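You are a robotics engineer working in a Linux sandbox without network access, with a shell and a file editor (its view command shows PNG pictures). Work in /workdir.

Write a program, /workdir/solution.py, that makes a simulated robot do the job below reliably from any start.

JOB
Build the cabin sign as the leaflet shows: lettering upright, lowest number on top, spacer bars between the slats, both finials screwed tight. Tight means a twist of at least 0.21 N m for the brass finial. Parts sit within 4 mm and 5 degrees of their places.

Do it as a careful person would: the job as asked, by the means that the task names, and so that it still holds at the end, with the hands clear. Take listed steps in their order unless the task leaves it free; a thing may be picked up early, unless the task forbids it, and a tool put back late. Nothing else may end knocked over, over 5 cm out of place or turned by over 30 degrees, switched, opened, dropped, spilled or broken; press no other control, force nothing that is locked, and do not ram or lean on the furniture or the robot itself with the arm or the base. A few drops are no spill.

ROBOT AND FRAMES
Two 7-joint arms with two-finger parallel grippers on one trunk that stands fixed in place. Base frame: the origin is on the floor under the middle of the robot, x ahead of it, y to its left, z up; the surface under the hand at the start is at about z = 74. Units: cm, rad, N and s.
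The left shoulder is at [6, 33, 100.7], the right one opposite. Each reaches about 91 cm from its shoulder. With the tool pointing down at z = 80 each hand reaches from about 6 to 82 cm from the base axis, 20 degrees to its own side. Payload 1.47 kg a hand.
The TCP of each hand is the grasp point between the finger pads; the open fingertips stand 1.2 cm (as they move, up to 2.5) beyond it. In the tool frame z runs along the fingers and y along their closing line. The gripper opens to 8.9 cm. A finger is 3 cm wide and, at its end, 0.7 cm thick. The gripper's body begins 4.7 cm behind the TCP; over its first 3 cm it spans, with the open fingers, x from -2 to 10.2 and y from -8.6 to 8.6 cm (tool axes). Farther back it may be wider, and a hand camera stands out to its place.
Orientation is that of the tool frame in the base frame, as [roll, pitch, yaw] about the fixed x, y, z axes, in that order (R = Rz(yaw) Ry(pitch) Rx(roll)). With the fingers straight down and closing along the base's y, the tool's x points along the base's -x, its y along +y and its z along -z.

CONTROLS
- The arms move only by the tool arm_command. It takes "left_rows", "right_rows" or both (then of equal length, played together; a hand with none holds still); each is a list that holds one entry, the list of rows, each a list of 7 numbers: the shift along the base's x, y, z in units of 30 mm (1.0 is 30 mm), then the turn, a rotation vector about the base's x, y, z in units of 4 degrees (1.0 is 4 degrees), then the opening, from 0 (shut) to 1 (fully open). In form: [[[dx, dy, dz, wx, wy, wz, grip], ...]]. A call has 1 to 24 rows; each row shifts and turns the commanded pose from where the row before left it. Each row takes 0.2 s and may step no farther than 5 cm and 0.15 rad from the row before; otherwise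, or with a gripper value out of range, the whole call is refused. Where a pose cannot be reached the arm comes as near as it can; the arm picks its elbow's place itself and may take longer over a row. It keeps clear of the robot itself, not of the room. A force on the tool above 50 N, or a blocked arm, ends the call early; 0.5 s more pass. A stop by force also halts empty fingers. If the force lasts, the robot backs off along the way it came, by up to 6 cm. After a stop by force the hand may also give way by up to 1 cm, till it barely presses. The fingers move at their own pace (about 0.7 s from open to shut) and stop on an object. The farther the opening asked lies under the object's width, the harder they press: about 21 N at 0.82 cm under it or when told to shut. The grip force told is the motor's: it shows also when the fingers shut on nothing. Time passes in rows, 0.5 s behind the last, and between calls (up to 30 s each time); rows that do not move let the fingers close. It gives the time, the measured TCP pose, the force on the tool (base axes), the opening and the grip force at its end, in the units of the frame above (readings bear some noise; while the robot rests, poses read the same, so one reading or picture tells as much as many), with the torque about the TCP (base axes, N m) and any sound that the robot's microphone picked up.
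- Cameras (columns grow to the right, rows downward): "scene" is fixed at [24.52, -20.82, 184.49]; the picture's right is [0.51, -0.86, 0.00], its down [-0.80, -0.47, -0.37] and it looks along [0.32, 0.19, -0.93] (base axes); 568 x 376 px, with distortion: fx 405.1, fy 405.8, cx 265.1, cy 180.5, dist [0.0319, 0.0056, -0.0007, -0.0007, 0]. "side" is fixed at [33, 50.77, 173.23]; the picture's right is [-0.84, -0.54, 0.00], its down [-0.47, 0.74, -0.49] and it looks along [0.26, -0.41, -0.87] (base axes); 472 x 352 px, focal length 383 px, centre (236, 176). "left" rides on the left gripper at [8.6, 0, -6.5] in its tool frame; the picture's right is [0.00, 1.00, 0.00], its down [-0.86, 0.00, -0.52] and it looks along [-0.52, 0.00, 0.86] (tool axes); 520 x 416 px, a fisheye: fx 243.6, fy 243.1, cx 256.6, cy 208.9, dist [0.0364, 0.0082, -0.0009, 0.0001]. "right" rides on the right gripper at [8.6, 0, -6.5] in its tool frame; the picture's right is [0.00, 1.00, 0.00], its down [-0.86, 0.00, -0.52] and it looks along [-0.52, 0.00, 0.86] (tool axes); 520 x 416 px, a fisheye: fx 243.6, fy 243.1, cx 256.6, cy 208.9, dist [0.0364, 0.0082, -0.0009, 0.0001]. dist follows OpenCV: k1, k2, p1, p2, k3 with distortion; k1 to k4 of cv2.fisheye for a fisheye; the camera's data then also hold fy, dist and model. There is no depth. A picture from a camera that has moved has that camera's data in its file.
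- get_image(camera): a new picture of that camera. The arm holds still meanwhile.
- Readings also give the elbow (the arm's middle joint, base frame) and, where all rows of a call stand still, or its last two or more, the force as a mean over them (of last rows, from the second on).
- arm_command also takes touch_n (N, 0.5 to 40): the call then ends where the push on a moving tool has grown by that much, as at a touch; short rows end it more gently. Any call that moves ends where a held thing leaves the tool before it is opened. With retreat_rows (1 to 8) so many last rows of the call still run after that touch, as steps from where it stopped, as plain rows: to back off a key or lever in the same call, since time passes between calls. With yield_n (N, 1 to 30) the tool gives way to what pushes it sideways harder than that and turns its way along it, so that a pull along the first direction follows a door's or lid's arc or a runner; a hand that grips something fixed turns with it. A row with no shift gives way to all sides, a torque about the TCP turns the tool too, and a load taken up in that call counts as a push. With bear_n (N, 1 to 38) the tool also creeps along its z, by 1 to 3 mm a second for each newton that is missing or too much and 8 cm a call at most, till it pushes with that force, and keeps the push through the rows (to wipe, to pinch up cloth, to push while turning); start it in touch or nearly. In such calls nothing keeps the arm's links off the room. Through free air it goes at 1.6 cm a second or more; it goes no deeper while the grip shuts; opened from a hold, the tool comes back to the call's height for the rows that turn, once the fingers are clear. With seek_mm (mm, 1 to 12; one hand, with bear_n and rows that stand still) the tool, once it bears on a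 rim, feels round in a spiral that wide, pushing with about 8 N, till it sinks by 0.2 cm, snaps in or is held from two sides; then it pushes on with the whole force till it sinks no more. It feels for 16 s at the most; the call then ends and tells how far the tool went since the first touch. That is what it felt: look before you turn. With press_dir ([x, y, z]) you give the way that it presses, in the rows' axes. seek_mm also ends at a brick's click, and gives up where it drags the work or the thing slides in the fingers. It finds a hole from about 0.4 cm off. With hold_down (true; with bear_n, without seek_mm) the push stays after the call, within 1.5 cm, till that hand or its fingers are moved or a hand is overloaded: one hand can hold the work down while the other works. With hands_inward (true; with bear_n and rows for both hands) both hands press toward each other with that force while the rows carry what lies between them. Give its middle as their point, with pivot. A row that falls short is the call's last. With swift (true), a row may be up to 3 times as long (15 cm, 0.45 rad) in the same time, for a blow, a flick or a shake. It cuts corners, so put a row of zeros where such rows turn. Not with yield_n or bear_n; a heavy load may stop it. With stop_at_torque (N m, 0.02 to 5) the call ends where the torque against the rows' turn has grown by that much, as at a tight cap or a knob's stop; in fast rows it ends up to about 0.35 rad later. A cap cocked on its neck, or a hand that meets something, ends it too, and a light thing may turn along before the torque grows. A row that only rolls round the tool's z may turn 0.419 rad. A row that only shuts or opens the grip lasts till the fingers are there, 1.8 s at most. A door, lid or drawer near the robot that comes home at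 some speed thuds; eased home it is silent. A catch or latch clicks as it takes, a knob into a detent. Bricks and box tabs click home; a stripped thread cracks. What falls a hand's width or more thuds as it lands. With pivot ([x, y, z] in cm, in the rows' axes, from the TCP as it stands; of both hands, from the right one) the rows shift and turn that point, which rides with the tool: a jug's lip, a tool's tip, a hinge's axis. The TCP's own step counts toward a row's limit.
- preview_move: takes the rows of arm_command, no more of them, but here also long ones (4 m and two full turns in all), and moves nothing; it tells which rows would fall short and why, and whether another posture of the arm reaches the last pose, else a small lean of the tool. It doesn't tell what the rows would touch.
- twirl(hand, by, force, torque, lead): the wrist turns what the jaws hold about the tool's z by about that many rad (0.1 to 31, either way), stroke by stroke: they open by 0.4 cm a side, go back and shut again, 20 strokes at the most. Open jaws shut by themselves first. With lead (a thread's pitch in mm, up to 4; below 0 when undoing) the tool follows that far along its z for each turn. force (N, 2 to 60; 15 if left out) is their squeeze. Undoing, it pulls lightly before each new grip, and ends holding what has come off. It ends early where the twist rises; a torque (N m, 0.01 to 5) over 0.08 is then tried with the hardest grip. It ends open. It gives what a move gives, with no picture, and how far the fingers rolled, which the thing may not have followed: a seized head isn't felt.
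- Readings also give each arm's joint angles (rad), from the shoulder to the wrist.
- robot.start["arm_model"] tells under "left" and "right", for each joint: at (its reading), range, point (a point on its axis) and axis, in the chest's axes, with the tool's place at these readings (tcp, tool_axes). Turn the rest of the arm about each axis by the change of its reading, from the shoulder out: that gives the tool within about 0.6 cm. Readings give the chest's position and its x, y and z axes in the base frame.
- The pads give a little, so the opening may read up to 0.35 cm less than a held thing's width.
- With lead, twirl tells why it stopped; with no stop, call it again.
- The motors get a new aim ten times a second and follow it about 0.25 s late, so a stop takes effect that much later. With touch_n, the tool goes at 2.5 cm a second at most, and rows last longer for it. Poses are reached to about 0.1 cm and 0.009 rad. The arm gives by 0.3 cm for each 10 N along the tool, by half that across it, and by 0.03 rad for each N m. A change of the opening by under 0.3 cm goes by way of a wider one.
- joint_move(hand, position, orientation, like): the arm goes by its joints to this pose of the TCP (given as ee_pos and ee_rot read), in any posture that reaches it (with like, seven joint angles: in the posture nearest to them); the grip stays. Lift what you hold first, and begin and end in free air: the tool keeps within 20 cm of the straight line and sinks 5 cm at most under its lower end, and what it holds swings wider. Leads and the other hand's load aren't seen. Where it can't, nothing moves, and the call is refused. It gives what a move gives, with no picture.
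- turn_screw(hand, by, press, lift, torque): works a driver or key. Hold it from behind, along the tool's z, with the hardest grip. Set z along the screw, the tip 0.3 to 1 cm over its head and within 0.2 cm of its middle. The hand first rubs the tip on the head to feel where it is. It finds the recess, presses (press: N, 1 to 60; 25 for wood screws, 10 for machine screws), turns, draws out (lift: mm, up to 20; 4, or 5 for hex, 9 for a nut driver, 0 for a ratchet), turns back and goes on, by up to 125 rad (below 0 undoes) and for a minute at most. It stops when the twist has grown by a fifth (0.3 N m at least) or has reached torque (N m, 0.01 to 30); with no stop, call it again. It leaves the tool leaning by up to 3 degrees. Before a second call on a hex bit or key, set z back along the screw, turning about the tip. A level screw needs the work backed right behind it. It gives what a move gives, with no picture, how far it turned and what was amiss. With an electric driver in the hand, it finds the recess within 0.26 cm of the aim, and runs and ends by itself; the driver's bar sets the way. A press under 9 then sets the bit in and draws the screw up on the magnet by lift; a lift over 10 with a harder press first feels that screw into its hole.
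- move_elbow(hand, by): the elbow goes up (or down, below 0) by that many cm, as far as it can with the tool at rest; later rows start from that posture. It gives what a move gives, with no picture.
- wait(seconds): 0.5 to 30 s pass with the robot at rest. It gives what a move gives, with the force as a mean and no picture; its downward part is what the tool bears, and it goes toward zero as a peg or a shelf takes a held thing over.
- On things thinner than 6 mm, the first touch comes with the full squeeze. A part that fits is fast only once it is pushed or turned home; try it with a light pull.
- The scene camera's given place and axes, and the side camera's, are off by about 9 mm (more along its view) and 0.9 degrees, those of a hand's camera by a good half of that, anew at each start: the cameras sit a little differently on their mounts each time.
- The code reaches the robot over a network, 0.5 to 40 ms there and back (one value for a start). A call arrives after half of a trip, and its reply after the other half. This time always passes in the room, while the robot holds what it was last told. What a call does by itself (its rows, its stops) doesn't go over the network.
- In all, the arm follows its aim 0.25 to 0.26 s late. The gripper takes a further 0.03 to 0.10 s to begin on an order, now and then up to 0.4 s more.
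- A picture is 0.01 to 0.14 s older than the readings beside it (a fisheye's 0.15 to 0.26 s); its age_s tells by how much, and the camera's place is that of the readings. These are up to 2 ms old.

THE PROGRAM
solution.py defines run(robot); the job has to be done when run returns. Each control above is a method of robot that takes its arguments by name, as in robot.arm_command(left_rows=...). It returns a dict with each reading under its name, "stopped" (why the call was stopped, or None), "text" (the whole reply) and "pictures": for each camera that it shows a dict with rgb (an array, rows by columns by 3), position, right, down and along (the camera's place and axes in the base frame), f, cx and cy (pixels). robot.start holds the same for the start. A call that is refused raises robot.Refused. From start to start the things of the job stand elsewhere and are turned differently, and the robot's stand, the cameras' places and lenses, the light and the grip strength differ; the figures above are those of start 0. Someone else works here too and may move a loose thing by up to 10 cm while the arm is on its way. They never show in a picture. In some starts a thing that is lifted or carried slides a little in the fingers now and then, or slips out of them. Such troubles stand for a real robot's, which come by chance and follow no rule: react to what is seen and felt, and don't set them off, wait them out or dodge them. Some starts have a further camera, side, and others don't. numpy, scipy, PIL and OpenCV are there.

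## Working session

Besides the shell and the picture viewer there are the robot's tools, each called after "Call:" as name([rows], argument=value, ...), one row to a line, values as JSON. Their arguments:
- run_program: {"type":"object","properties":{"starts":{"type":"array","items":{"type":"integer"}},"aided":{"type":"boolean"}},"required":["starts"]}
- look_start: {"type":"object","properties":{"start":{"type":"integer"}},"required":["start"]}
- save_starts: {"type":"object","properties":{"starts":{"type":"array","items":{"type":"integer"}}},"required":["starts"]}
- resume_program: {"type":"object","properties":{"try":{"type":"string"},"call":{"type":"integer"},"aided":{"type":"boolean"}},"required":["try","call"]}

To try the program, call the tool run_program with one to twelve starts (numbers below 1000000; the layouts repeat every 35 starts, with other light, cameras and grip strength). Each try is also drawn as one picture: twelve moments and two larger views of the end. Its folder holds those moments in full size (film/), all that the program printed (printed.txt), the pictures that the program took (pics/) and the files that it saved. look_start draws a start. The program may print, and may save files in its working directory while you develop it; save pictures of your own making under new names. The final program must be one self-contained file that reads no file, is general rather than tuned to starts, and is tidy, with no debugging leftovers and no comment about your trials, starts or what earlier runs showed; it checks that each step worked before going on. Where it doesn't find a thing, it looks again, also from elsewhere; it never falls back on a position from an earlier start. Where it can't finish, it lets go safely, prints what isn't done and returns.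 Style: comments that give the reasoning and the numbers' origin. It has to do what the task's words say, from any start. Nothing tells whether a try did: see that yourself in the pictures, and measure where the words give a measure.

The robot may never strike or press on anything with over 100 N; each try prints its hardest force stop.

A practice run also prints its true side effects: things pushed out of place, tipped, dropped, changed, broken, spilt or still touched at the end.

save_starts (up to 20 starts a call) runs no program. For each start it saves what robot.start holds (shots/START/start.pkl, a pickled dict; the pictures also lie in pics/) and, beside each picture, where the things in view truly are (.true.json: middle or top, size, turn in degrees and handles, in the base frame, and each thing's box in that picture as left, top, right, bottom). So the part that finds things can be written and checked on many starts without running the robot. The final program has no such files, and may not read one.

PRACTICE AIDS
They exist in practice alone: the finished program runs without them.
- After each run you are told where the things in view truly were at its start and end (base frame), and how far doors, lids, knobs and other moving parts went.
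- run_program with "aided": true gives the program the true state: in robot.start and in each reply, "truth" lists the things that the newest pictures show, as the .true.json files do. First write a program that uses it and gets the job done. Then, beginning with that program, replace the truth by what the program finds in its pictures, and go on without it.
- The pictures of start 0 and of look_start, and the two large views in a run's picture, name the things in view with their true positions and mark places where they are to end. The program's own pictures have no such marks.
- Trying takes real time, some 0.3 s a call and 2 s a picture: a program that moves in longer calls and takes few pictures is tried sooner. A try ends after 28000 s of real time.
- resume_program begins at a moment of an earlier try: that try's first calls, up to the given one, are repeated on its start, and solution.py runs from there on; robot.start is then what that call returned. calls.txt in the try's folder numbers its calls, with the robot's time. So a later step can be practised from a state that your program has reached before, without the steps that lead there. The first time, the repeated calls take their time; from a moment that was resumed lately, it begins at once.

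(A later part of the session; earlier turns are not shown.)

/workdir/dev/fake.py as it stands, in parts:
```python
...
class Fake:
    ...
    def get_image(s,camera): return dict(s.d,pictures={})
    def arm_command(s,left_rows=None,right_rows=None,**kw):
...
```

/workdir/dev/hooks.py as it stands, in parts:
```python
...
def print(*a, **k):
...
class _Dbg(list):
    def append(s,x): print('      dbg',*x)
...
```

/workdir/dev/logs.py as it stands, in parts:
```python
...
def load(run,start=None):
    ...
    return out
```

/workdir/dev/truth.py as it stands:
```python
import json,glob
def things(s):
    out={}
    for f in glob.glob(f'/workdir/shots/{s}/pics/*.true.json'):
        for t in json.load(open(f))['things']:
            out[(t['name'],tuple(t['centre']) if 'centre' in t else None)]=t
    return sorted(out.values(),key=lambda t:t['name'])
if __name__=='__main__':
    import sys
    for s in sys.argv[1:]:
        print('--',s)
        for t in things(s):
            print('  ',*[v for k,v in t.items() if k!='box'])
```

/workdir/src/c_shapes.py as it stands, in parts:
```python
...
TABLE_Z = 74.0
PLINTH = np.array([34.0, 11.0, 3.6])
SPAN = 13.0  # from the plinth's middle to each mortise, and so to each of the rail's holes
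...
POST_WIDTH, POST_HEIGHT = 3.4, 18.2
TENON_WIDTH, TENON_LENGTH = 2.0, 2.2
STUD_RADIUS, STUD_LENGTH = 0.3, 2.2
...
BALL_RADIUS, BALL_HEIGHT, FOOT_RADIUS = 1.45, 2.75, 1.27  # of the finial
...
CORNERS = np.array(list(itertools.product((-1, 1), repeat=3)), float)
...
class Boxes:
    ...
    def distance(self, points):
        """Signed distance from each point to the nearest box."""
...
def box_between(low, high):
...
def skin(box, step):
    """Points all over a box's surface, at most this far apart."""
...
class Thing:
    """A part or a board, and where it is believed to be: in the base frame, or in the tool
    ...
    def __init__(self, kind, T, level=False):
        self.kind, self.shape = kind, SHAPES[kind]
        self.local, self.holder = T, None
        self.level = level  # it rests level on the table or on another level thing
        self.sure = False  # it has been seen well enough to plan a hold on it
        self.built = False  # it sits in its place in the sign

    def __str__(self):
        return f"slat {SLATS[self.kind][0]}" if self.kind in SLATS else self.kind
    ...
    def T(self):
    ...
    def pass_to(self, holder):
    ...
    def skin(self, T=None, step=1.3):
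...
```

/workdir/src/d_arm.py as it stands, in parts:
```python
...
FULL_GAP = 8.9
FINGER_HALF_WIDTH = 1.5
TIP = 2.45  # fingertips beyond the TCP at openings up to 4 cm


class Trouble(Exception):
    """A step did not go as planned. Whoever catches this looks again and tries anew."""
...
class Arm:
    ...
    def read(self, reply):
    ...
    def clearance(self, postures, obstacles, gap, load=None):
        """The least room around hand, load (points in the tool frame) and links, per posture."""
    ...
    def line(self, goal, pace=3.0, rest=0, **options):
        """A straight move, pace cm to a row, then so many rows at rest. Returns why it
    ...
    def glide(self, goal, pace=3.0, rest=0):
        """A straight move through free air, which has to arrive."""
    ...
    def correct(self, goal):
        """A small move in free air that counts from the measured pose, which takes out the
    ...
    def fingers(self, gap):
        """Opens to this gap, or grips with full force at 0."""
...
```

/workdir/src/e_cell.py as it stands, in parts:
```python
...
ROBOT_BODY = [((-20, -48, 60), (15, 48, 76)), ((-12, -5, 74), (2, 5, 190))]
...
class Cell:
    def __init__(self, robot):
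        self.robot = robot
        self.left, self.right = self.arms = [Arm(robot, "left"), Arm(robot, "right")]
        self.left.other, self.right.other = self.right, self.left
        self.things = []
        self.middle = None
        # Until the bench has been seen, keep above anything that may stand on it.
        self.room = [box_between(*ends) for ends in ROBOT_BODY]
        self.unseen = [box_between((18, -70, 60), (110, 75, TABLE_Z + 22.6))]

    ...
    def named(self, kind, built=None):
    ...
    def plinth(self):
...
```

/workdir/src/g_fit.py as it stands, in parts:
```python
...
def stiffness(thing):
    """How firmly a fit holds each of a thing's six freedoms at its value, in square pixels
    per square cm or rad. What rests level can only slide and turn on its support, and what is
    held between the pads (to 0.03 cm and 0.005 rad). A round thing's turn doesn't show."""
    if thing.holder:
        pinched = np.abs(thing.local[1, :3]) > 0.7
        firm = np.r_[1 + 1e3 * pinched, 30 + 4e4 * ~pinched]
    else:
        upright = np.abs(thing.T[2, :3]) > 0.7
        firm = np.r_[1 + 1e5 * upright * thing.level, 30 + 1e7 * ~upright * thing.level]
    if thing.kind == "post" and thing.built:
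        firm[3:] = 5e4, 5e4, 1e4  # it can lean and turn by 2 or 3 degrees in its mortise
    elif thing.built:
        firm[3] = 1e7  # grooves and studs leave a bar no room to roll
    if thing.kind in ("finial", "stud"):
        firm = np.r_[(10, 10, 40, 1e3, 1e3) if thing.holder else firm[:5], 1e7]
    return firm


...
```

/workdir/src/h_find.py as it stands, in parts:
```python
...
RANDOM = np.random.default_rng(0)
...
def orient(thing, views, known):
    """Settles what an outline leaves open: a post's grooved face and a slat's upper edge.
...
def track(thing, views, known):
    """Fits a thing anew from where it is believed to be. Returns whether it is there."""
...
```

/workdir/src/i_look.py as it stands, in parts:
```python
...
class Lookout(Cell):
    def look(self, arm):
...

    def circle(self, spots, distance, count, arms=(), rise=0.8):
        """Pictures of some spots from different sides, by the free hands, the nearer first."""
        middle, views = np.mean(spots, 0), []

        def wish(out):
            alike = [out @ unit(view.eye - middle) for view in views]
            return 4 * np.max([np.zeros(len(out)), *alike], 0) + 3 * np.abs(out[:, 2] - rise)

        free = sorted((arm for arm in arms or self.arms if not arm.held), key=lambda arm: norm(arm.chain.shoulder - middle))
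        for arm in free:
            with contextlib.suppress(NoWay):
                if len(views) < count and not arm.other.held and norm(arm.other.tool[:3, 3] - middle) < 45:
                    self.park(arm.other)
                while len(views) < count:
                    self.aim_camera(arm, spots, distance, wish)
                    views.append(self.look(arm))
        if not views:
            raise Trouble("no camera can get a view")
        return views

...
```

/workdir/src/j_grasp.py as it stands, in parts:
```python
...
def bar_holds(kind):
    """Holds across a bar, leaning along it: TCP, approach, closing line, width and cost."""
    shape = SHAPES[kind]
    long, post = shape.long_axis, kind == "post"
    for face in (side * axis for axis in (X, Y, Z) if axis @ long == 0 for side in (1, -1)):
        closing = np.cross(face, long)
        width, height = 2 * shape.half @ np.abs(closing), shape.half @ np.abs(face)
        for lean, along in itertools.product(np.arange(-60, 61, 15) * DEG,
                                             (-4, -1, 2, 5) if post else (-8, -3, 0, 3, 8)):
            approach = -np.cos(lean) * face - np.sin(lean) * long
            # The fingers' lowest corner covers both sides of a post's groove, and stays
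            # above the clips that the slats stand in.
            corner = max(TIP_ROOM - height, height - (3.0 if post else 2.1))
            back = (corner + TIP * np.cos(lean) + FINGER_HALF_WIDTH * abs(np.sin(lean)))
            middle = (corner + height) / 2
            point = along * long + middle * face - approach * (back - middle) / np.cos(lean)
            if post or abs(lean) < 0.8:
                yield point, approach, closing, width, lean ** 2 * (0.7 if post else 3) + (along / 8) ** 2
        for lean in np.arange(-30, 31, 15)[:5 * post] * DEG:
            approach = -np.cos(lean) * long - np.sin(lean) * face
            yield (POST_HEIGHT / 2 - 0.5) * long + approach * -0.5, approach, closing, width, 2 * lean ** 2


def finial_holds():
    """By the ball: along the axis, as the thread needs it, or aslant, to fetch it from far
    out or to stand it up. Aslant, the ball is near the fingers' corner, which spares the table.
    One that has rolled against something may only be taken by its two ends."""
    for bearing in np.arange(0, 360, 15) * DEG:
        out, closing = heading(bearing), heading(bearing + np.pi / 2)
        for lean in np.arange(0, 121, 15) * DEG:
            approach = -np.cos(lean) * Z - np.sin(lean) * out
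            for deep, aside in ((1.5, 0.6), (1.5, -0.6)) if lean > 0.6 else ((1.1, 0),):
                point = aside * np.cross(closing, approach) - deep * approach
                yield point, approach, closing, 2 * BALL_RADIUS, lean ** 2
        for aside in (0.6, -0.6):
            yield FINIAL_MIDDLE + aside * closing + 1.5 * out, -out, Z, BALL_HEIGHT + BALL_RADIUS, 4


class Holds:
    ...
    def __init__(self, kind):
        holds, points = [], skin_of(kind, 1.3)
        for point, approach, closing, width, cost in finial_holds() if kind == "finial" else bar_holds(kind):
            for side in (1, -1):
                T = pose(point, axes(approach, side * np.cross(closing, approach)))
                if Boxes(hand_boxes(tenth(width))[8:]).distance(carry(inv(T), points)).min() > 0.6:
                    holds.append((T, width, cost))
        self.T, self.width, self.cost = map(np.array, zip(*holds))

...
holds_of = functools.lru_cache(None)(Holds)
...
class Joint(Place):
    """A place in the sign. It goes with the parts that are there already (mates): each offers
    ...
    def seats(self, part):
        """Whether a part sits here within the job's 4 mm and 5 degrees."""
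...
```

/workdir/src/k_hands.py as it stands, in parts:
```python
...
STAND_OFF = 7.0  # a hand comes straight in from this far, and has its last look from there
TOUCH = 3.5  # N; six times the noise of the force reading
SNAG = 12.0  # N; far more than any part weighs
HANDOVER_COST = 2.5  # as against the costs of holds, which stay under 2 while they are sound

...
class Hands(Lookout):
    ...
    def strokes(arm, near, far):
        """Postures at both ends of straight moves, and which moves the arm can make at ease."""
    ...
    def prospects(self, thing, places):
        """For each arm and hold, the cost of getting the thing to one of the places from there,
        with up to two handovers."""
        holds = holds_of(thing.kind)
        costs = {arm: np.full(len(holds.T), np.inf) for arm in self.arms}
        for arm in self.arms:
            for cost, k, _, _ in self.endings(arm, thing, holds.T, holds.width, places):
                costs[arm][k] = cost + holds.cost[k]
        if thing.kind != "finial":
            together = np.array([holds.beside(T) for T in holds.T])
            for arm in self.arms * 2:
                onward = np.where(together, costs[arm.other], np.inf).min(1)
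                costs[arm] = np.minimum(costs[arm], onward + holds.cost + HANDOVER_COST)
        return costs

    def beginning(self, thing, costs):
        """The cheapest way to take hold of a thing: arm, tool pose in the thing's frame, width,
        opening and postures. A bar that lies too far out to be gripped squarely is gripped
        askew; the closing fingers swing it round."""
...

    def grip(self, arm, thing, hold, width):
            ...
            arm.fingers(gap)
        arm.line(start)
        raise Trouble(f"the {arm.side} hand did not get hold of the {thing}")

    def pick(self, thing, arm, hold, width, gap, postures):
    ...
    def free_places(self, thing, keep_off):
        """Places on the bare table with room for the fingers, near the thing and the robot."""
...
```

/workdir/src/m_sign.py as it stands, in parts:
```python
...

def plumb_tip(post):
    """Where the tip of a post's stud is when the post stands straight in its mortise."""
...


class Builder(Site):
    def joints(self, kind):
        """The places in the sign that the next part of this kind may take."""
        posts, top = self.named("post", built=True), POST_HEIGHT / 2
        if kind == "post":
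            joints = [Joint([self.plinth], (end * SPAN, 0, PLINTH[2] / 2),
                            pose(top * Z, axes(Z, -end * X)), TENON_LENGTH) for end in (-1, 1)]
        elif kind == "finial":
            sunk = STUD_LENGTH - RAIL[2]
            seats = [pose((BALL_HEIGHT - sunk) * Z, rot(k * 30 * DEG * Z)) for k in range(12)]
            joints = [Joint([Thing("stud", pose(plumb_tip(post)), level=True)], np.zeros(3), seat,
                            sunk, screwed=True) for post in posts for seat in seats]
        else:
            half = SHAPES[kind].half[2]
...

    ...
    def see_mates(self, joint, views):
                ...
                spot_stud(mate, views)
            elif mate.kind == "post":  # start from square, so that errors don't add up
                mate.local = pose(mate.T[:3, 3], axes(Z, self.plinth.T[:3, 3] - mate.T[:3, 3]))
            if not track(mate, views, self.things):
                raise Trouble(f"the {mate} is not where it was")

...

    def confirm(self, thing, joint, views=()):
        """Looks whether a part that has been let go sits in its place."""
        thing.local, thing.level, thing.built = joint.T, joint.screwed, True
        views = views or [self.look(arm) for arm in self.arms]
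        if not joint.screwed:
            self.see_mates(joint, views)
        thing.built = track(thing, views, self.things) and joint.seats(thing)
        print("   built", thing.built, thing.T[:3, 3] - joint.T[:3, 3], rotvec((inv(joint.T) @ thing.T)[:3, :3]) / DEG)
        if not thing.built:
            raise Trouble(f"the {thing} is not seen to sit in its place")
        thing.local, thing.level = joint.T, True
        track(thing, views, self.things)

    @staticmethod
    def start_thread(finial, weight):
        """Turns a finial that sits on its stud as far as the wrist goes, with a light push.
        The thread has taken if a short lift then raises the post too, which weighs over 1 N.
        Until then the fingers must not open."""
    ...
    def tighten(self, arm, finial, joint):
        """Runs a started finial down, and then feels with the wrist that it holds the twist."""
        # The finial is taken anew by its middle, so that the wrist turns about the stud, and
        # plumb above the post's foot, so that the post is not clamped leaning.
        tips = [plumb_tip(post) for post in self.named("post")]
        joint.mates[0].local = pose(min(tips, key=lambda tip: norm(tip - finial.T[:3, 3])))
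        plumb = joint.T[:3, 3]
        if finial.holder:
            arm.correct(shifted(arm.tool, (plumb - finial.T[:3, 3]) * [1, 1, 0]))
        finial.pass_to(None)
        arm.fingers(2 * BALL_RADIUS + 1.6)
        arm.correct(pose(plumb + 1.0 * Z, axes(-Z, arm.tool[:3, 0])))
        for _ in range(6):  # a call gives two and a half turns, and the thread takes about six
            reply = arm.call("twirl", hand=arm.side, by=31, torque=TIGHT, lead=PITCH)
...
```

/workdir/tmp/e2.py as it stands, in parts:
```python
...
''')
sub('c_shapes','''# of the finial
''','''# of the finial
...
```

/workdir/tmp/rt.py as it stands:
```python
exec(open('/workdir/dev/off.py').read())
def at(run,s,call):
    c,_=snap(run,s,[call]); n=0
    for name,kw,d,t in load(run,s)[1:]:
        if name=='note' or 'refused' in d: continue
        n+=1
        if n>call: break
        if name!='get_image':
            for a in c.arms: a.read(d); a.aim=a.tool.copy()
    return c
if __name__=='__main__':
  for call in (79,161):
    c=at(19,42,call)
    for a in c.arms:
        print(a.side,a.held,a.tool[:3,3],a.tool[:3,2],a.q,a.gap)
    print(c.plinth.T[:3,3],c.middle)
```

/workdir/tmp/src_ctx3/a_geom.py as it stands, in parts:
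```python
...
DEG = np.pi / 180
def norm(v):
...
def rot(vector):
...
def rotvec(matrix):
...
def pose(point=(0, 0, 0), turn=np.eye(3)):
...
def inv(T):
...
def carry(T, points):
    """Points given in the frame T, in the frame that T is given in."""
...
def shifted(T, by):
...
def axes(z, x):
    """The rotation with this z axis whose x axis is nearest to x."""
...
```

View /workdir/tmp/a.png

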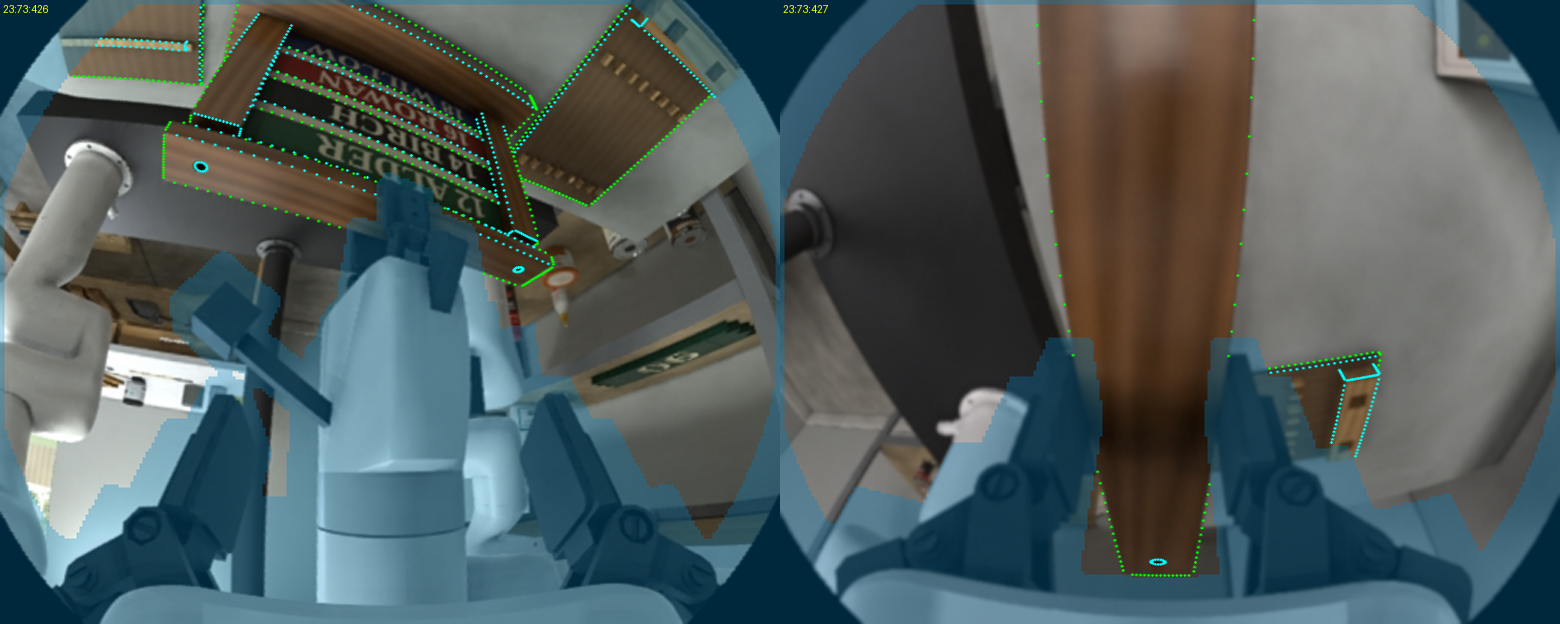

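```bash
cd /workdir && export OMP_NUM_THREADS=1 && cat > tmp/e3.py <<'E'
import sys; sys.path.insert(0,'dev'); from ed import *
# start pose
sub('e_cell','''        # Until the bench has been seen, keep above anything that may stand on it.
        self.room = [box_between(*ends) for ends in ROBOT_BODY]
''','''        # Until the bench has been seen, keep off the rack's side and above anything on the bench.
        self.room = [box_between(*ends) for ends in (*ROBOT_BODY, ((-40, -90, 40), (75, -48, 190)))]
''')
sub('i_look','''        for arm in self.arms:
            if arm.tool[2, 3] < TABLE_Z + 32:
                arm.glide(shifted(arm.tool, (TABLE_Z + 33 - arm.tool[2, 3]) * Z))
''','''        # A hand may start under a shelf of the rack, so it comes inward before it rises.
        for arm in self.arms:
            _, y, z = arm.tool[:3, 3]
            for way in ((np.clip(y, -35, 35) - y) * Y, max(TABLE_Z + 33 - z, 0) * Z):
                if norm(way) > 1:
                    arm.line(shifted(arm.tool, way), pace=0.5, touch_n=SNAG)
''')
sub('k_hands','''TOUCH = 3.5  # N; six times the noise of the force reading
SNAG = 12.0  # N; far more than any part weighs
''','')
sub('d_arm','''openings up to 4 cm
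''','''openings up to 4 cm
TOUCH = 3.5  # N; six times the noise of the force reading
SNAG = 12.0  # N; far more than any part weighs
''')
# anchored posts
sub('g_fit','''        firm[3:] = 5e4, 5e4, 1e4  # it can lean and turn by 2 or 3 degrees in its mortise
''','''        firm = np.array([200, 200, 1e5, 5e4, 5e4, 1e4])  # its mortise allows 0.1 cm and 3 degrees
''')
sub('g_fit','''        firm = np.r_[(10, 10, 40, 1e3, 1e3) if thing.holder else firm[:5], 1e7]
''','''        firm = np.r_[(10, 10, 40, 1e3, 1e3) if thing.holder else np.maximum(firm[:5], 10), 1e7]
''')
fun('m_sign','plumb_tip','')
sub('m_sign','''class Builder(Site):
    def joints(self, kind):''','''class Builder(Site):
    def mortises(self):
        return [Joint([self.plinth], (end * SPAN, 0, PLINTH[2] / 2),
                      pose(POST_HEIGHT / 2 * Z, axes(Z, -end * X)), TENON_LENGTH) for end in (-1, 1)]

    def joints(self, kind):''')
sub('m_sign','''            joints = [Joint([self.plinth], (end * SPAN, 0, PLINTH[2] / 2),
                            pose(top * Z, axes(Z, -end * X)), TENON_LENGTH) for end in (-1, 1)]
''','''            joints = self.mortises()
''')
sub('m_sign','''            joints = [Joint([Thing("stud", pose(plumb_tip(post)), level=True)], np.zeros(3), seat,
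                            sunk, screwed=True) for post in posts for seat in seats]
''','''            tips = [pose(carry(mortise.T, (top + STUD_LENGTH) * Z)) for mortise in self.mortises()]
            joints = [Joint([Thing("stud", tip, level=True)], np.zeros(3), seat, sunk, screwed=True)
                      for tip in tips for seat in seats]
''')
sub('m_sign','''            elif mate.kind == "post":  # start from square, so that errors don't add up
                mate.local = pose(mate.T[:3, 3], axes(Z, self.plinth.T[:3, 3] - mate.T[:3, 3]))
''','''            elif mate.kind == "post":  # start from its mortise, so that errors don't add up
                mate.local = min((mortise.T for mortise in self.mortises()),
                                 key=functools.partial(apart, mate.T))
''')
fun('m_sign','confirm','''
    def confirm(self, thing, joint, views=()):
        """Looks whether a part that has been let go sits in its place, the right way round."""
        thing.local, thing.level, thing.built = joint.T, False, True
        views = views or [self.look(arm) for arm in self.arms]
        if not joint.screwed:
            self.see_mates(joint, views)
        there = track(thing, views, self.things)
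        if there and not orient(thing, views, self.things) and thing.kind == "post":
            views += self.circle(carry(thing.T, CORNERS * thing.shape.half), 27, 1, facing=joint.T[:3, 0])
            there = orient(thing, views, self.things)
        thing.built = thing.sure = there and joint.seats(thing)
        print("   built", thing.built, thing.T[:3, 3] - joint.T[:3, 3], rotvec((inv(joint.T) @ thing.T)[:3, :3]) / DEG)
        if not thing.built:
            raise Trouble(f"the {thing} is not seen to sit in its place")
        thing.local, thing.level = joint.T, True
''')
sub('m_sign','''        # The finial is taken anew by its middle, so that the wrist turns about the stud, and
        # plumb above the post's foot, so that the post is not clamped leaning.
        tips = [plumb_tip(post) for post in self.named("post")]
        joint.mates[0].local = pose(min(tips, key=lambda tip: norm(tip - finial.T[:3, 3])))
        plumb = joint.T[:3, 3]
        if finial.holder:
            arm.correct(shifted(arm.tool, (plumb - finial.T[:3, 3]) * [1, 1, 0]))
        finial.pass_to(None)
        arm.fingers(2 * BALL_RADIUS + 1.6)
        arm.correct(pose(plumb + 1.0 * Z, axes(-Z, arm.tool[:3, 0])))
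''','''        # The finial is taken anew by its middle, so that the wrist turns about the stud.
        finial.pass_to(None)
        arm.fingers(2 * BALL_RADIUS + 1.6)
        arm.correct(pose((*finial.T[:2, 3], joint.T[2, 3] + 1.0), axes(-Z, arm.tool[:3, 0])))
''')
sub('i_look','''    def circle(self, spots, distance, count, arms=(), rise=0.8):
        """Pictures of some spots from different sides, by the free hands, the nearer first."""
''','''    def circle(self, spots, distance, count, arms=(), rise=0.8, facing=(0, 0, 0)):
        """Pictures of some spots from different sides, by the free hands, the nearer first.
        rise is the sine of the wanted elevation, facing a side that is preferred."""
''')
sub('i_look','''            return 4 * np.max([np.zeros(len(out)), *alike], 0) + 3 * np.abs(out[:, 2] - rise)
''','''            return (4 * np.max([np.zeros(len(out)), *alike], 0) + 3 * np.abs(out[:, 2] - rise)
                    - 8 * np.minimum(out @ facing, 0.6))
''')
# holds
sub('j_grasp','''    """Holds across a bar, leaning along it: TCP, approach, closing line, width and cost."""''',
'''    """Holds across a bar, leaning along it: TCP, approach, closing line, width, how far the
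    fingers reach past the bar's near face (the bite), and cost."""''')
sub('j_grasp','''                yield point, approach, closing, width, lean ** 2 * (0.7 if post else 3) + (along / 8) ** 2
''','''                cost = lean ** 2 * (0.7 if post else 3) + (along / 8) ** 2
                yield point, approach, closing, width, height - corner, cost
''')
sub('j_grasp','''approach * -0.5, approach, closing, width, 2 * lean ** 2''','''approach * -0.5, approach, closing, width, 2, 2 * lean ** 2''')
sub('j_grasp','''2 * BALL_RADIUS, lean ** 2''','''2 * BALL_RADIUS, 1, lean ** 2''')
sub('j_grasp','''BALL_HEIGHT + BALL_RADIUS, 4''','''BALL_HEIGHT + BALL_RADIUS, 1, 4''')
sub('j_grasp','''        for point, approach, closing, width, cost in''','''        for point, approach, closing, width, *rest in''')
sub('j_grasp','''holds.append((T, width, cost))
        self.T, self.width, self.cost =''','''holds.append((T, width, *rest))
        self.T, self.width, self.bite, self.cost =''')
fun('k_hands','beginning','''
    def reaches(self, thing, costs):
        """The holds of a thing that the arms reach, the cheapest first: (cost, arm, hold's index,
        tool pose, slant, postures). A bar that lies too far out to be gripped squarely is gripped
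        at a slant, askew or tipped about its length; the closing fingers turn it to them."""
        holds, found, slants = holds_of(thing.kind), [], [0 * Z]
        along = thing.T[:3, :3] @ thing.shape.long_axis
        if abs(along[2]) < 0.3 and thing.kind != "finial":
            slants += [side * DEG * slant for side in (1, -1)
                       for slant in (12 * Z, 25 * Z, 38 * Z, 7 * along, 13 * along, 19 * along)]
        for arm, slant in itertools.product(self.arms, slants):
            near = thing.T @ holds.T
            pads = near[:, :3, 3] + 1.2 * near[:, :3, 2]
            near[:, :3, :3] = rot(slant) @ near[:, :3, :3]
            near[:, :3, 3] = pads - 1.2 * near[:, :3, 2]
            # A tipped hand has to stay higher for its lower finger, at the cost of the other's bite.
            higher = (holds.width / 2 + 1.5) * abs(slant @ along)
            near[:, 2, 3] += higher
            keep = np.flatnonzero(np.isfinite(costs[arm]) & (near[:, 2, 2] < -0.4) & (higher < 0.4 * holds.bite))
            postures, good = self.strokes(arm, near[keep], pose(STAND_OFF * Z) @ near[keep])
            for k, q in zip(keep[good], postures[good]):
                cost = costs[arm][k] + 14 * norm(slant) + higher[k] + 0.15 / arm.chain.room(q).min()
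                found.append((cost + 0.5 * near[k, 2, 2], arm, k, near[k], norm(slant), q))
        return sorted(found, key=operator.itemgetter(0))

    def beginning(self, thing, costs):
        """The cheapest way to take hold of a thing: arm, tool pose in the thing's frame, width,
        opening and postures. Where room is short, the fingers open less or stay higher."""
        holds, obstacles, best = holds_of(thing.kind), self.obstacles([thing]), (np.inf,)
        for cost, arm, k, tool, slant, (low, high) in self.reaches(thing, costs):
            turned = thing.skin(tool @ inv(holds.T[k])) + 0.5 * Z
            if cost > best[0] or (slant and obstacles.distance(turned).min() < 0):
                continue
            across = (holds.width[k] + 2 * FINGER_HALF_WIDTH * np.sin(slant)) / np.cos(slant)
            rises = np.r_[holds.bite[k] * np.array([0, 0.18, 0.36]), STAND_OFF / 2, STAND_OFF]
            postures = low + rises[:, None] / STAND_OFF * (high - low)
            for play, narrow in ((1.8, 0), (1.2, 0.4), (0.7, 1.5)):
                gap = min(across + play, FULL_GAP)
                room = arm.clearance(postures, obstacles, gap)
                for n, shallow in enumerate((0, 0.8, 2.5 + 20 * slant)):
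                    if cost + narrow + shallow < best[0] and room[n:].min() > 0.12:
                        hold = inv(thing.T) @ shifted(tool, rises[n] * Z)
                        best = cost + narrow + shallow, arm, hold, holds.width[k], gap, postures[[n, -1]]
        return best[1:]
''')
E
python tmp/e3.py; cat > tmp/bg.py <<'E'
exec(open('/workdir/tmp/rt.py').read().split("if __name__")[0])
def show(c,p):
    for nm,pl in(('joint',c.joints(p.kind)),('free',c.free_places(p,()))):
        t0=time.time(); costs=c.prospects(p,pl); t1=time.time(); b=c.beginning(p,costs)
        print(nm,p.T[:3,3],'%.1f %.1f'%(t1-t0,time.time()-t1),b and (b[0].side,b[1][:3,3],b[1][:3,1],(p.T@b[1])[:3,2],round(b[3],1)))
        if b: break
if __name__=='__main__':
  for a in sys.argv[1:]:
    c=at(*map(int,a.split(':')))
    for p in c.named('post',built=False): show(c,p)
E
python tmp/bg.py 23:40:183 23:83:123 23:65:104; python - <<'E'
import sys; sys.path.insert(0,'/workdir/dev')
from truth import *
for s in (0,3,5,13,26,30): print(s,[(t['name'][:8],t['centre'][:2]) for t in things(s) if t['name'] in('slat board','sign plinth','grooved post')])
E
```

```text
joint [ 79.48 -23.37  75.7 ] 0.6 1.0 ('right', array([0.13, 2.49, 1.21]), array([ 0.99, -0.12,  0.  ]), array([ 0.15,  0.49, -0.86]), np.float64(5.0))
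joint [ 76.03 -22.41  75.7 ] 0.8 0.7 ('right', array([-0.  , -1.57, -0.21]), array([-1.,  0.,  0.]), array([ 0.08, -0.49, -0.87]), np.float64(5.2))
joint [ 61.35 -10.23  76.09] 0.8 1.0 ('right', array([-1.67, -0.15, -1.  ]), array([ 0., -1.,  0.]), array([ 0.05, -0.28, -0.96]), np.float64(5.2))
joint [ 78.93 -31.92  76.04] 0.4 1.0 ('right', array([ 0.66,  2.11, -4.  ]), array([-0.95,  0.33, -0.  ]), array([ 0.08, -0.02, -1.  ]), np.float64(6.4))
0 [('grooved ', [78.9, -17.3]), ('grooved ', [74.5, -41.5]), ('sign pli', [66.9, 3.7]), ('slat boa', [60.5, -27.1])]
3 [('grooved ', [60.4, -32.1]), ('grooved ', [56.3, -9.6]), ('sign pli', [32.4, -6.9]), ('slat boa', [39.6, -37.0])]
5 [('grooved ', [79.5, -23.4]), ('grooved ', [66.5, -38.1]), ('sign pli', [63.9, -1.7]), ('slat boa', [60.0, -22.7])]
13 [('grooved ', [61.4, -10.2]), ('grooved ', [75.8, -22.4]), ('sign pli', [69.4, 7.4]), ('slat boa', [55.8, -22.7])]
26 [('grooved ', [55.7, -4.0]), ('grooved ', [82.8, -8.0]), ('sign pli', [58.1, 13.9]), ('slat boa', [60.8, -22.7])]
30 [('grooved ', [72.3, -33.8]), ('grooved ', [79.0, -31.9]), ('sign pli', [55.0, 8.8]), ('slat boa', [60.8, -22.7])]
```

```bash
cd /workdir && export OMP_NUM_THREADS=1 && python - <<'E'
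import sys; sys.path.insert(0,'dev'); from ed import *
sub('c_shapes','''        self.built = False  # it sits in its place in the sign
''','''        self.built = False  # it sits in its place in the sign
        self.missed = 0  # how often a hand has failed to get hold of it
''')
sub('k_hands','''        arm.line(start)
''','''        arm.line(start)
        thing.missed += 1
''')
sub('k_hands','''                found.append((cost + 0.5 * near[k, 2, 2], arm''','''                cost += 2 * thing.missed * RANDOM.random()  # so that a bad hold is not tried for ever
                found.append((cost + 0.5 * near[k, 2, 2], arm''')
from logs import *
n=0
for name,kw,d,t in load(23,65)[1:]:
    if name=='note' or 'refused' in d: continue
    n+=1
    if name=='twirl' and n in(544,545): print(n,{k:v for k,v in d.items() if not k.startswith(('left','right','chest','text','pict'))}); print(d['text'][-500:])
E
cat > solution.py <<'E'
import numpy as np
def run(robot):
    pass
E
```

```text
544 {'stopped': None, 'clock': 916.0, 'fingers rolled': 15.359, 'strokes': 6}
ow: [19.78, 32.76, 127.02]
right_ee_pos: [50.01, 12.4, 99.52]
right_ee_rot: [1.915, -0.822, 1.864]
right_contact_force: [-0.3, -0.3, -0.7]
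right_mean force: [0.18, -0.02, -0.16]
right_moment: [0.01, 0.01, -0.01]
right_finger_gap: 8.89
right_grasp_force: 0.1
right_joint angles: [1.002, 0.438, 0.01, 2.231, 0.572, -0.929, -0.979]
right_elbow: [15.03, -18.3, 124.75]
chest position: [0.01, -0.01, 100.71]
chest axes: [[1.0, 0.0, 0.0], [0.0, 1.0, 0.0], [0.0, 0.0, 1.0]]
fingers rolled: 15.359
strokes: 6
545 {'stopped': 'the twist at the wrist rose to the torque asked for', 'clock': 938.2, 'fingers rolled': 1.117, 'strokes': 3}
9.52]
right_ee_rot: [1.915, -0.822, 1.864]
right_contact_force: [0.0, 0.1, -0.6]
right_mean force: [-0.13, 0.23, 0.04]
right_moment: [0.03, 0.02, 0.03]
right_finger_gap: 8.89
right_grasp_force: 0.1
right_joint angles: [1.002, 0.438, 0.01, 2.231, 0.572, -0.929, -0.979]
right_elbow: [15.03, -18.3, 124.75]
chest position: [0.01, -0.01, 100.71]
chest axes: [[1.0, 0.0, 0.0], [0.0, 1.0, 0.0], [0.0, 0.0, 1.0]]
fingers rolled: 1.117
strokes: 3
stopped: the twist at the wrist rose to the torque asked for
```

Call:
resume_program(try="023_start65", call=545, aided=true)

```text
start 65: the program ran to its end; ended at 938 s after 0 calls; force stops 0; side effects: none; picture: runs/024_start65/film.png
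truly, at the start (base frame, cm): sign plinth middle [55.0, 8.7, 75.8], turned 63.0 degrees; grooved post middle [72.3, -33.8, 85.3], turned 8.0 degrees; grooved post middle [78.9, -31.9, 76.1], turned 169.0 degrees; blue name slat middle [57.3, -25.0, 76.6], turned 180.0 degrees; spacer bar middle [57.7, 46.0, 76.2], turned -178.0 degrees; red name slat middle [57.3, -15.8, 76.6], turned 180.0 degrees; spacer bar middle [57.8, 42.4, 76.2], turned -178.0 degrees; black name slat middle [52.8, -35.9, 74.6], turned 169.0 degrees; spacer bar middle [57.9, 38.8, 76.2], turned -178.0 degrees; green name slat middle [57.3, -20.4, 76.6], turned 180.0 degrees; top rail middle [61.6, 33.2, 76.2], turned -178.0 degrees; brass finial middle [74.2, 45.6, 76.9], turned 92.0 degrees; brass finial middle [74.4, 39.4, 76.9], turned 92.0 degrees; slat board middle [60.8, -22.7, 75.5], turned -90.0 degrees
truly, at the end (base frame, cm): sign plinth middle [55.0, 8.7, 75.8], turned 63.0 degrees; grooved post middle [49.3, -2.9, 86.7], turned 63.0 degrees; grooved post middle [60.9, 20.3, 86.7], turned -119.0 degrees; blue name slat middle [55.0, 8.8, 79.4], turned -117.0 degrees; spacer bar middle [55.1, 8.8, 91.4], turned 64.0 degrees; red name slat middle [55.0, 8.7, 84.2], turned -116.0 degrees; spacer bar middle [55.1, 8.8, 86.6], turned 64.0 degrees; black name slat middle [55.1, 8.8, 89.0], turned 64.0 degrees; spacer bar middle [55.0, 8.8, 81.8], turned -117.0 degrees; green name slat middle [55.2, 8.7, 93.8], turned -116.0 degrees; top rail middle [55.3, 8.7, 96.4], turned 64.0 degrees; brass finial middle [74.2, 45.6, 76.9], turned 92.0 degrees; brass finial middle [60.9, 20.4, 99.1], turned 163.0 degrees; spacer board middle [61.4, 39.0, 74.8], turned -88.0 degrees; cabin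 sign leaflet middle [90.9, 35.5, 87.3], turned -87.0 degrees; slat board middle [60.4, -22.1, 75.5], turned -89.0 degrees
```

```bash
cd /workdir && cat > solution.py <<'E'
import numpy as np
def run(robot):
    def yaw(tag):
        t=robot.get_image(camera='right')['truth']
        print(tag,[(x['name'][:7],x['centre'],x['yaw']) for x in t if x['name'] in('brass finial','grooved post','top rail') and x['centre'][2]>80 and x['centre'][1]>0])
    def steps(n,a):
        robot.arm_command(left_rows=[[[0]*7]])
        print([robot.arm_command(left_rows=[[[0,0,0,0,0,-a/np.radians(4),0]]])['left_moment'][2] for k in range(n)])
        robot.arm_command(left_rows=[[[0]*6+[.5]]])
    def peak(tq,s):
        d=robot.arm_command(left_rows=[[[0]*7]]); y=d['left_ee_rot'][2]
        d=robot.arm_command(left_rows=[[[0,0,0,0,0,-s*.01/np.radians(4),0]]*24],stop_at_torque=tq); print(tq,s,(d['stopped'] or '')[:20],round(d['left_ee_rot'][2]-y,3),d['left_moment'][2])
        robot.arm_command(left_rows=[[[0]*6+[.5]]])
    yaw('A')
    steps(16,.01); yaw('B')
    for tq in (.3,.4):
        peak(tq,1); yaw('P')
    for tq in (.35,.5):
        d=robot.twirl(hand='left',by=6,torque=tq,lead=1); print(d['stopped'],d['fingers rolled'],d['strokes'],d.get('heard')); yaw('T')
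    steps(20,-.01); yaw('U')
E
```

```text
(no output)
```

Call:
resume_program(try="023_start65", call=545, aided=true)

```text
start 65: the program ran to its end; ended at 1034 s after 55 calls; force stops 0; side effects: none; picture: runs/025_start65/film.png
truly, at the start (base frame, cm): sign plinth middle [55.0, 8.7, 75.8], turned 63.0 degrees; grooved post middle [72.3, -33.8, 85.3], turned 8.0 degrees; grooved post middle [78.9, -31.9, 76.1], turned 169.0 degrees; blue name slat middle [57.3, -25.0, 76.6], turned 180.0 degrees; spacer bar middle [57.7, 46.0, 76.2], turned -178.0 degrees; red name slat middle [57.3, -15.8, 76.6], turned 180.0 degrees; spacer bar middle [57.8, 42.4, 76.2], turned -178.0 degrees; black name slat middle [52.8, -35.9, 74.6], turned 169.0 degrees; spacer bar middle [57.9, 38.8, 76.2], turned -178.0 degrees; green name slat middle [57.3, -20.4, 76.6], turned 180.0 degrees; top rail middle [61.6, 33.2, 76.2], turned -178.0 degrees; brass finial middle [74.2, 45.6, 76.9], turned 92.0 degrees; brass finial middle [74.4, 39.4, 76.9], turned 92.0 degrees; slat board middle [60.8, -22.7, 75.5], turned -90.0 degrees
truly, at the end (base frame, cm): sign plinth middle [55.0, 8.7, 75.8], turned 63.0 degrees; grooved post middle [49.5, -3.1, 86.8], turned 63.0 degrees; grooved post middle [60.8, 20.4, 86.7], turned -118.0 degrees; blue name slat middle [55.0, 8.8, 79.4], turned -117.0 degrees; spacer bar middle [55.3, 8.7, 91.4], turned 65.0 degrees; red name slat middle [55.1, 8.7, 84.2], turned -116.0 degrees; spacer bar middle [55.2, 8.7, 86.6], turned 64.0 degrees; black name slat middle [55.2, 8.7, 89.0], turned 65.0 degrees; spacer bar middle [55.0, 8.8, 81.8], turned -116.0 degrees; green name slat middle [55.3, 8.7, 93.8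], turned -115.0 degrees; top rail middle [55.4, 8.6, 96.5], turned 66.0 degrees; brass finial middle [74.2, 45.6, 76.9], turned 92.0 degrees; brass finial middle [60.8, 20.4, 99.1], turned 162.0 degrees; spacer board middle [61.4, 39.0, 74.8], turned -88.0 degrees; cabin sign leaflet middle [90.9, 35.5, 87.3], turned -87.0 degrees; slat board middle [60.4, -22.1, 75.5], turned -89.0 degrees
A [('grooved', [60.9, 20.3, 86.7], -119.0), ('top rai', [55.3, 8.7, 96.4], 64.0), ('brass f', [60.9, 20.4, 99.1], 163.0)]
[-0.03, 0.05, 0.07, 0.2, 0.19, 0.16, 0.15, 0.21, 0.19, 0.19, 0.19, 0.2, 0.17, 0.14, 0.13, 0.17]
B [('grooved', [60.9, 20.3, 86.7], -120.0), ('top rai', [54.9, 8.8, 96.4], 63.0), ('brass f', [60.9, 20.3, 99.1], 160.0)]
0.3 1 stopped in row 14 (l -0.112 -0.06
P [('grooved', [60.9, 20.3, 86.7], -120.0), ('top rai', [54.9, 8.8, 96.4], 63.0), ('brass f', [60.9, 20.3, 99.1], 160.0)]
0.4 1  -0.229 0.23
P [('grooved', [60.9, 20.3, 86.7], -120.0), ('top rai', [54.9, 8.8, 96.4], 63.0), ('brass f', [60.9, 20.3, 99.1], 159.0)]
the twist at the wrist rose to the torque asked for 0.506 2 None
T [('grooved', [60.9, 20.3, 86.7], -120.0), ('top rai', [54.9, 8.8, 96.4], 63.0), ('brass f', [60.9, 20.3, 99.1], 158.0)]
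it turns too hard, or the strokes slip, at about 0.41 N m 3.368 4 None
T [('grooved', [60.9, 20.3, 86.7], -120.0), ('top rai', [55.0, 8.7, 96.4], 63.0), ('brass f', [60.9, 20.3, 99.1], 158.0)]
[-0.14, -0.17, -0.14, -0.17, -0.24, -0.22, -0.17, -0.18, -0.21, -0.21, -0.28, -0.23, -0.25, -0.3, -0.29, -0.26, -0.23, -0.32, -0.28, -0.26]
U [('grooved', [60.8, 20.4, 86.7], -118.0), ('top rai', [55.4, 8.6, 96.5], 66.0), ('brass f', [60.8, 20.4, 99.1], 162.0)]
```

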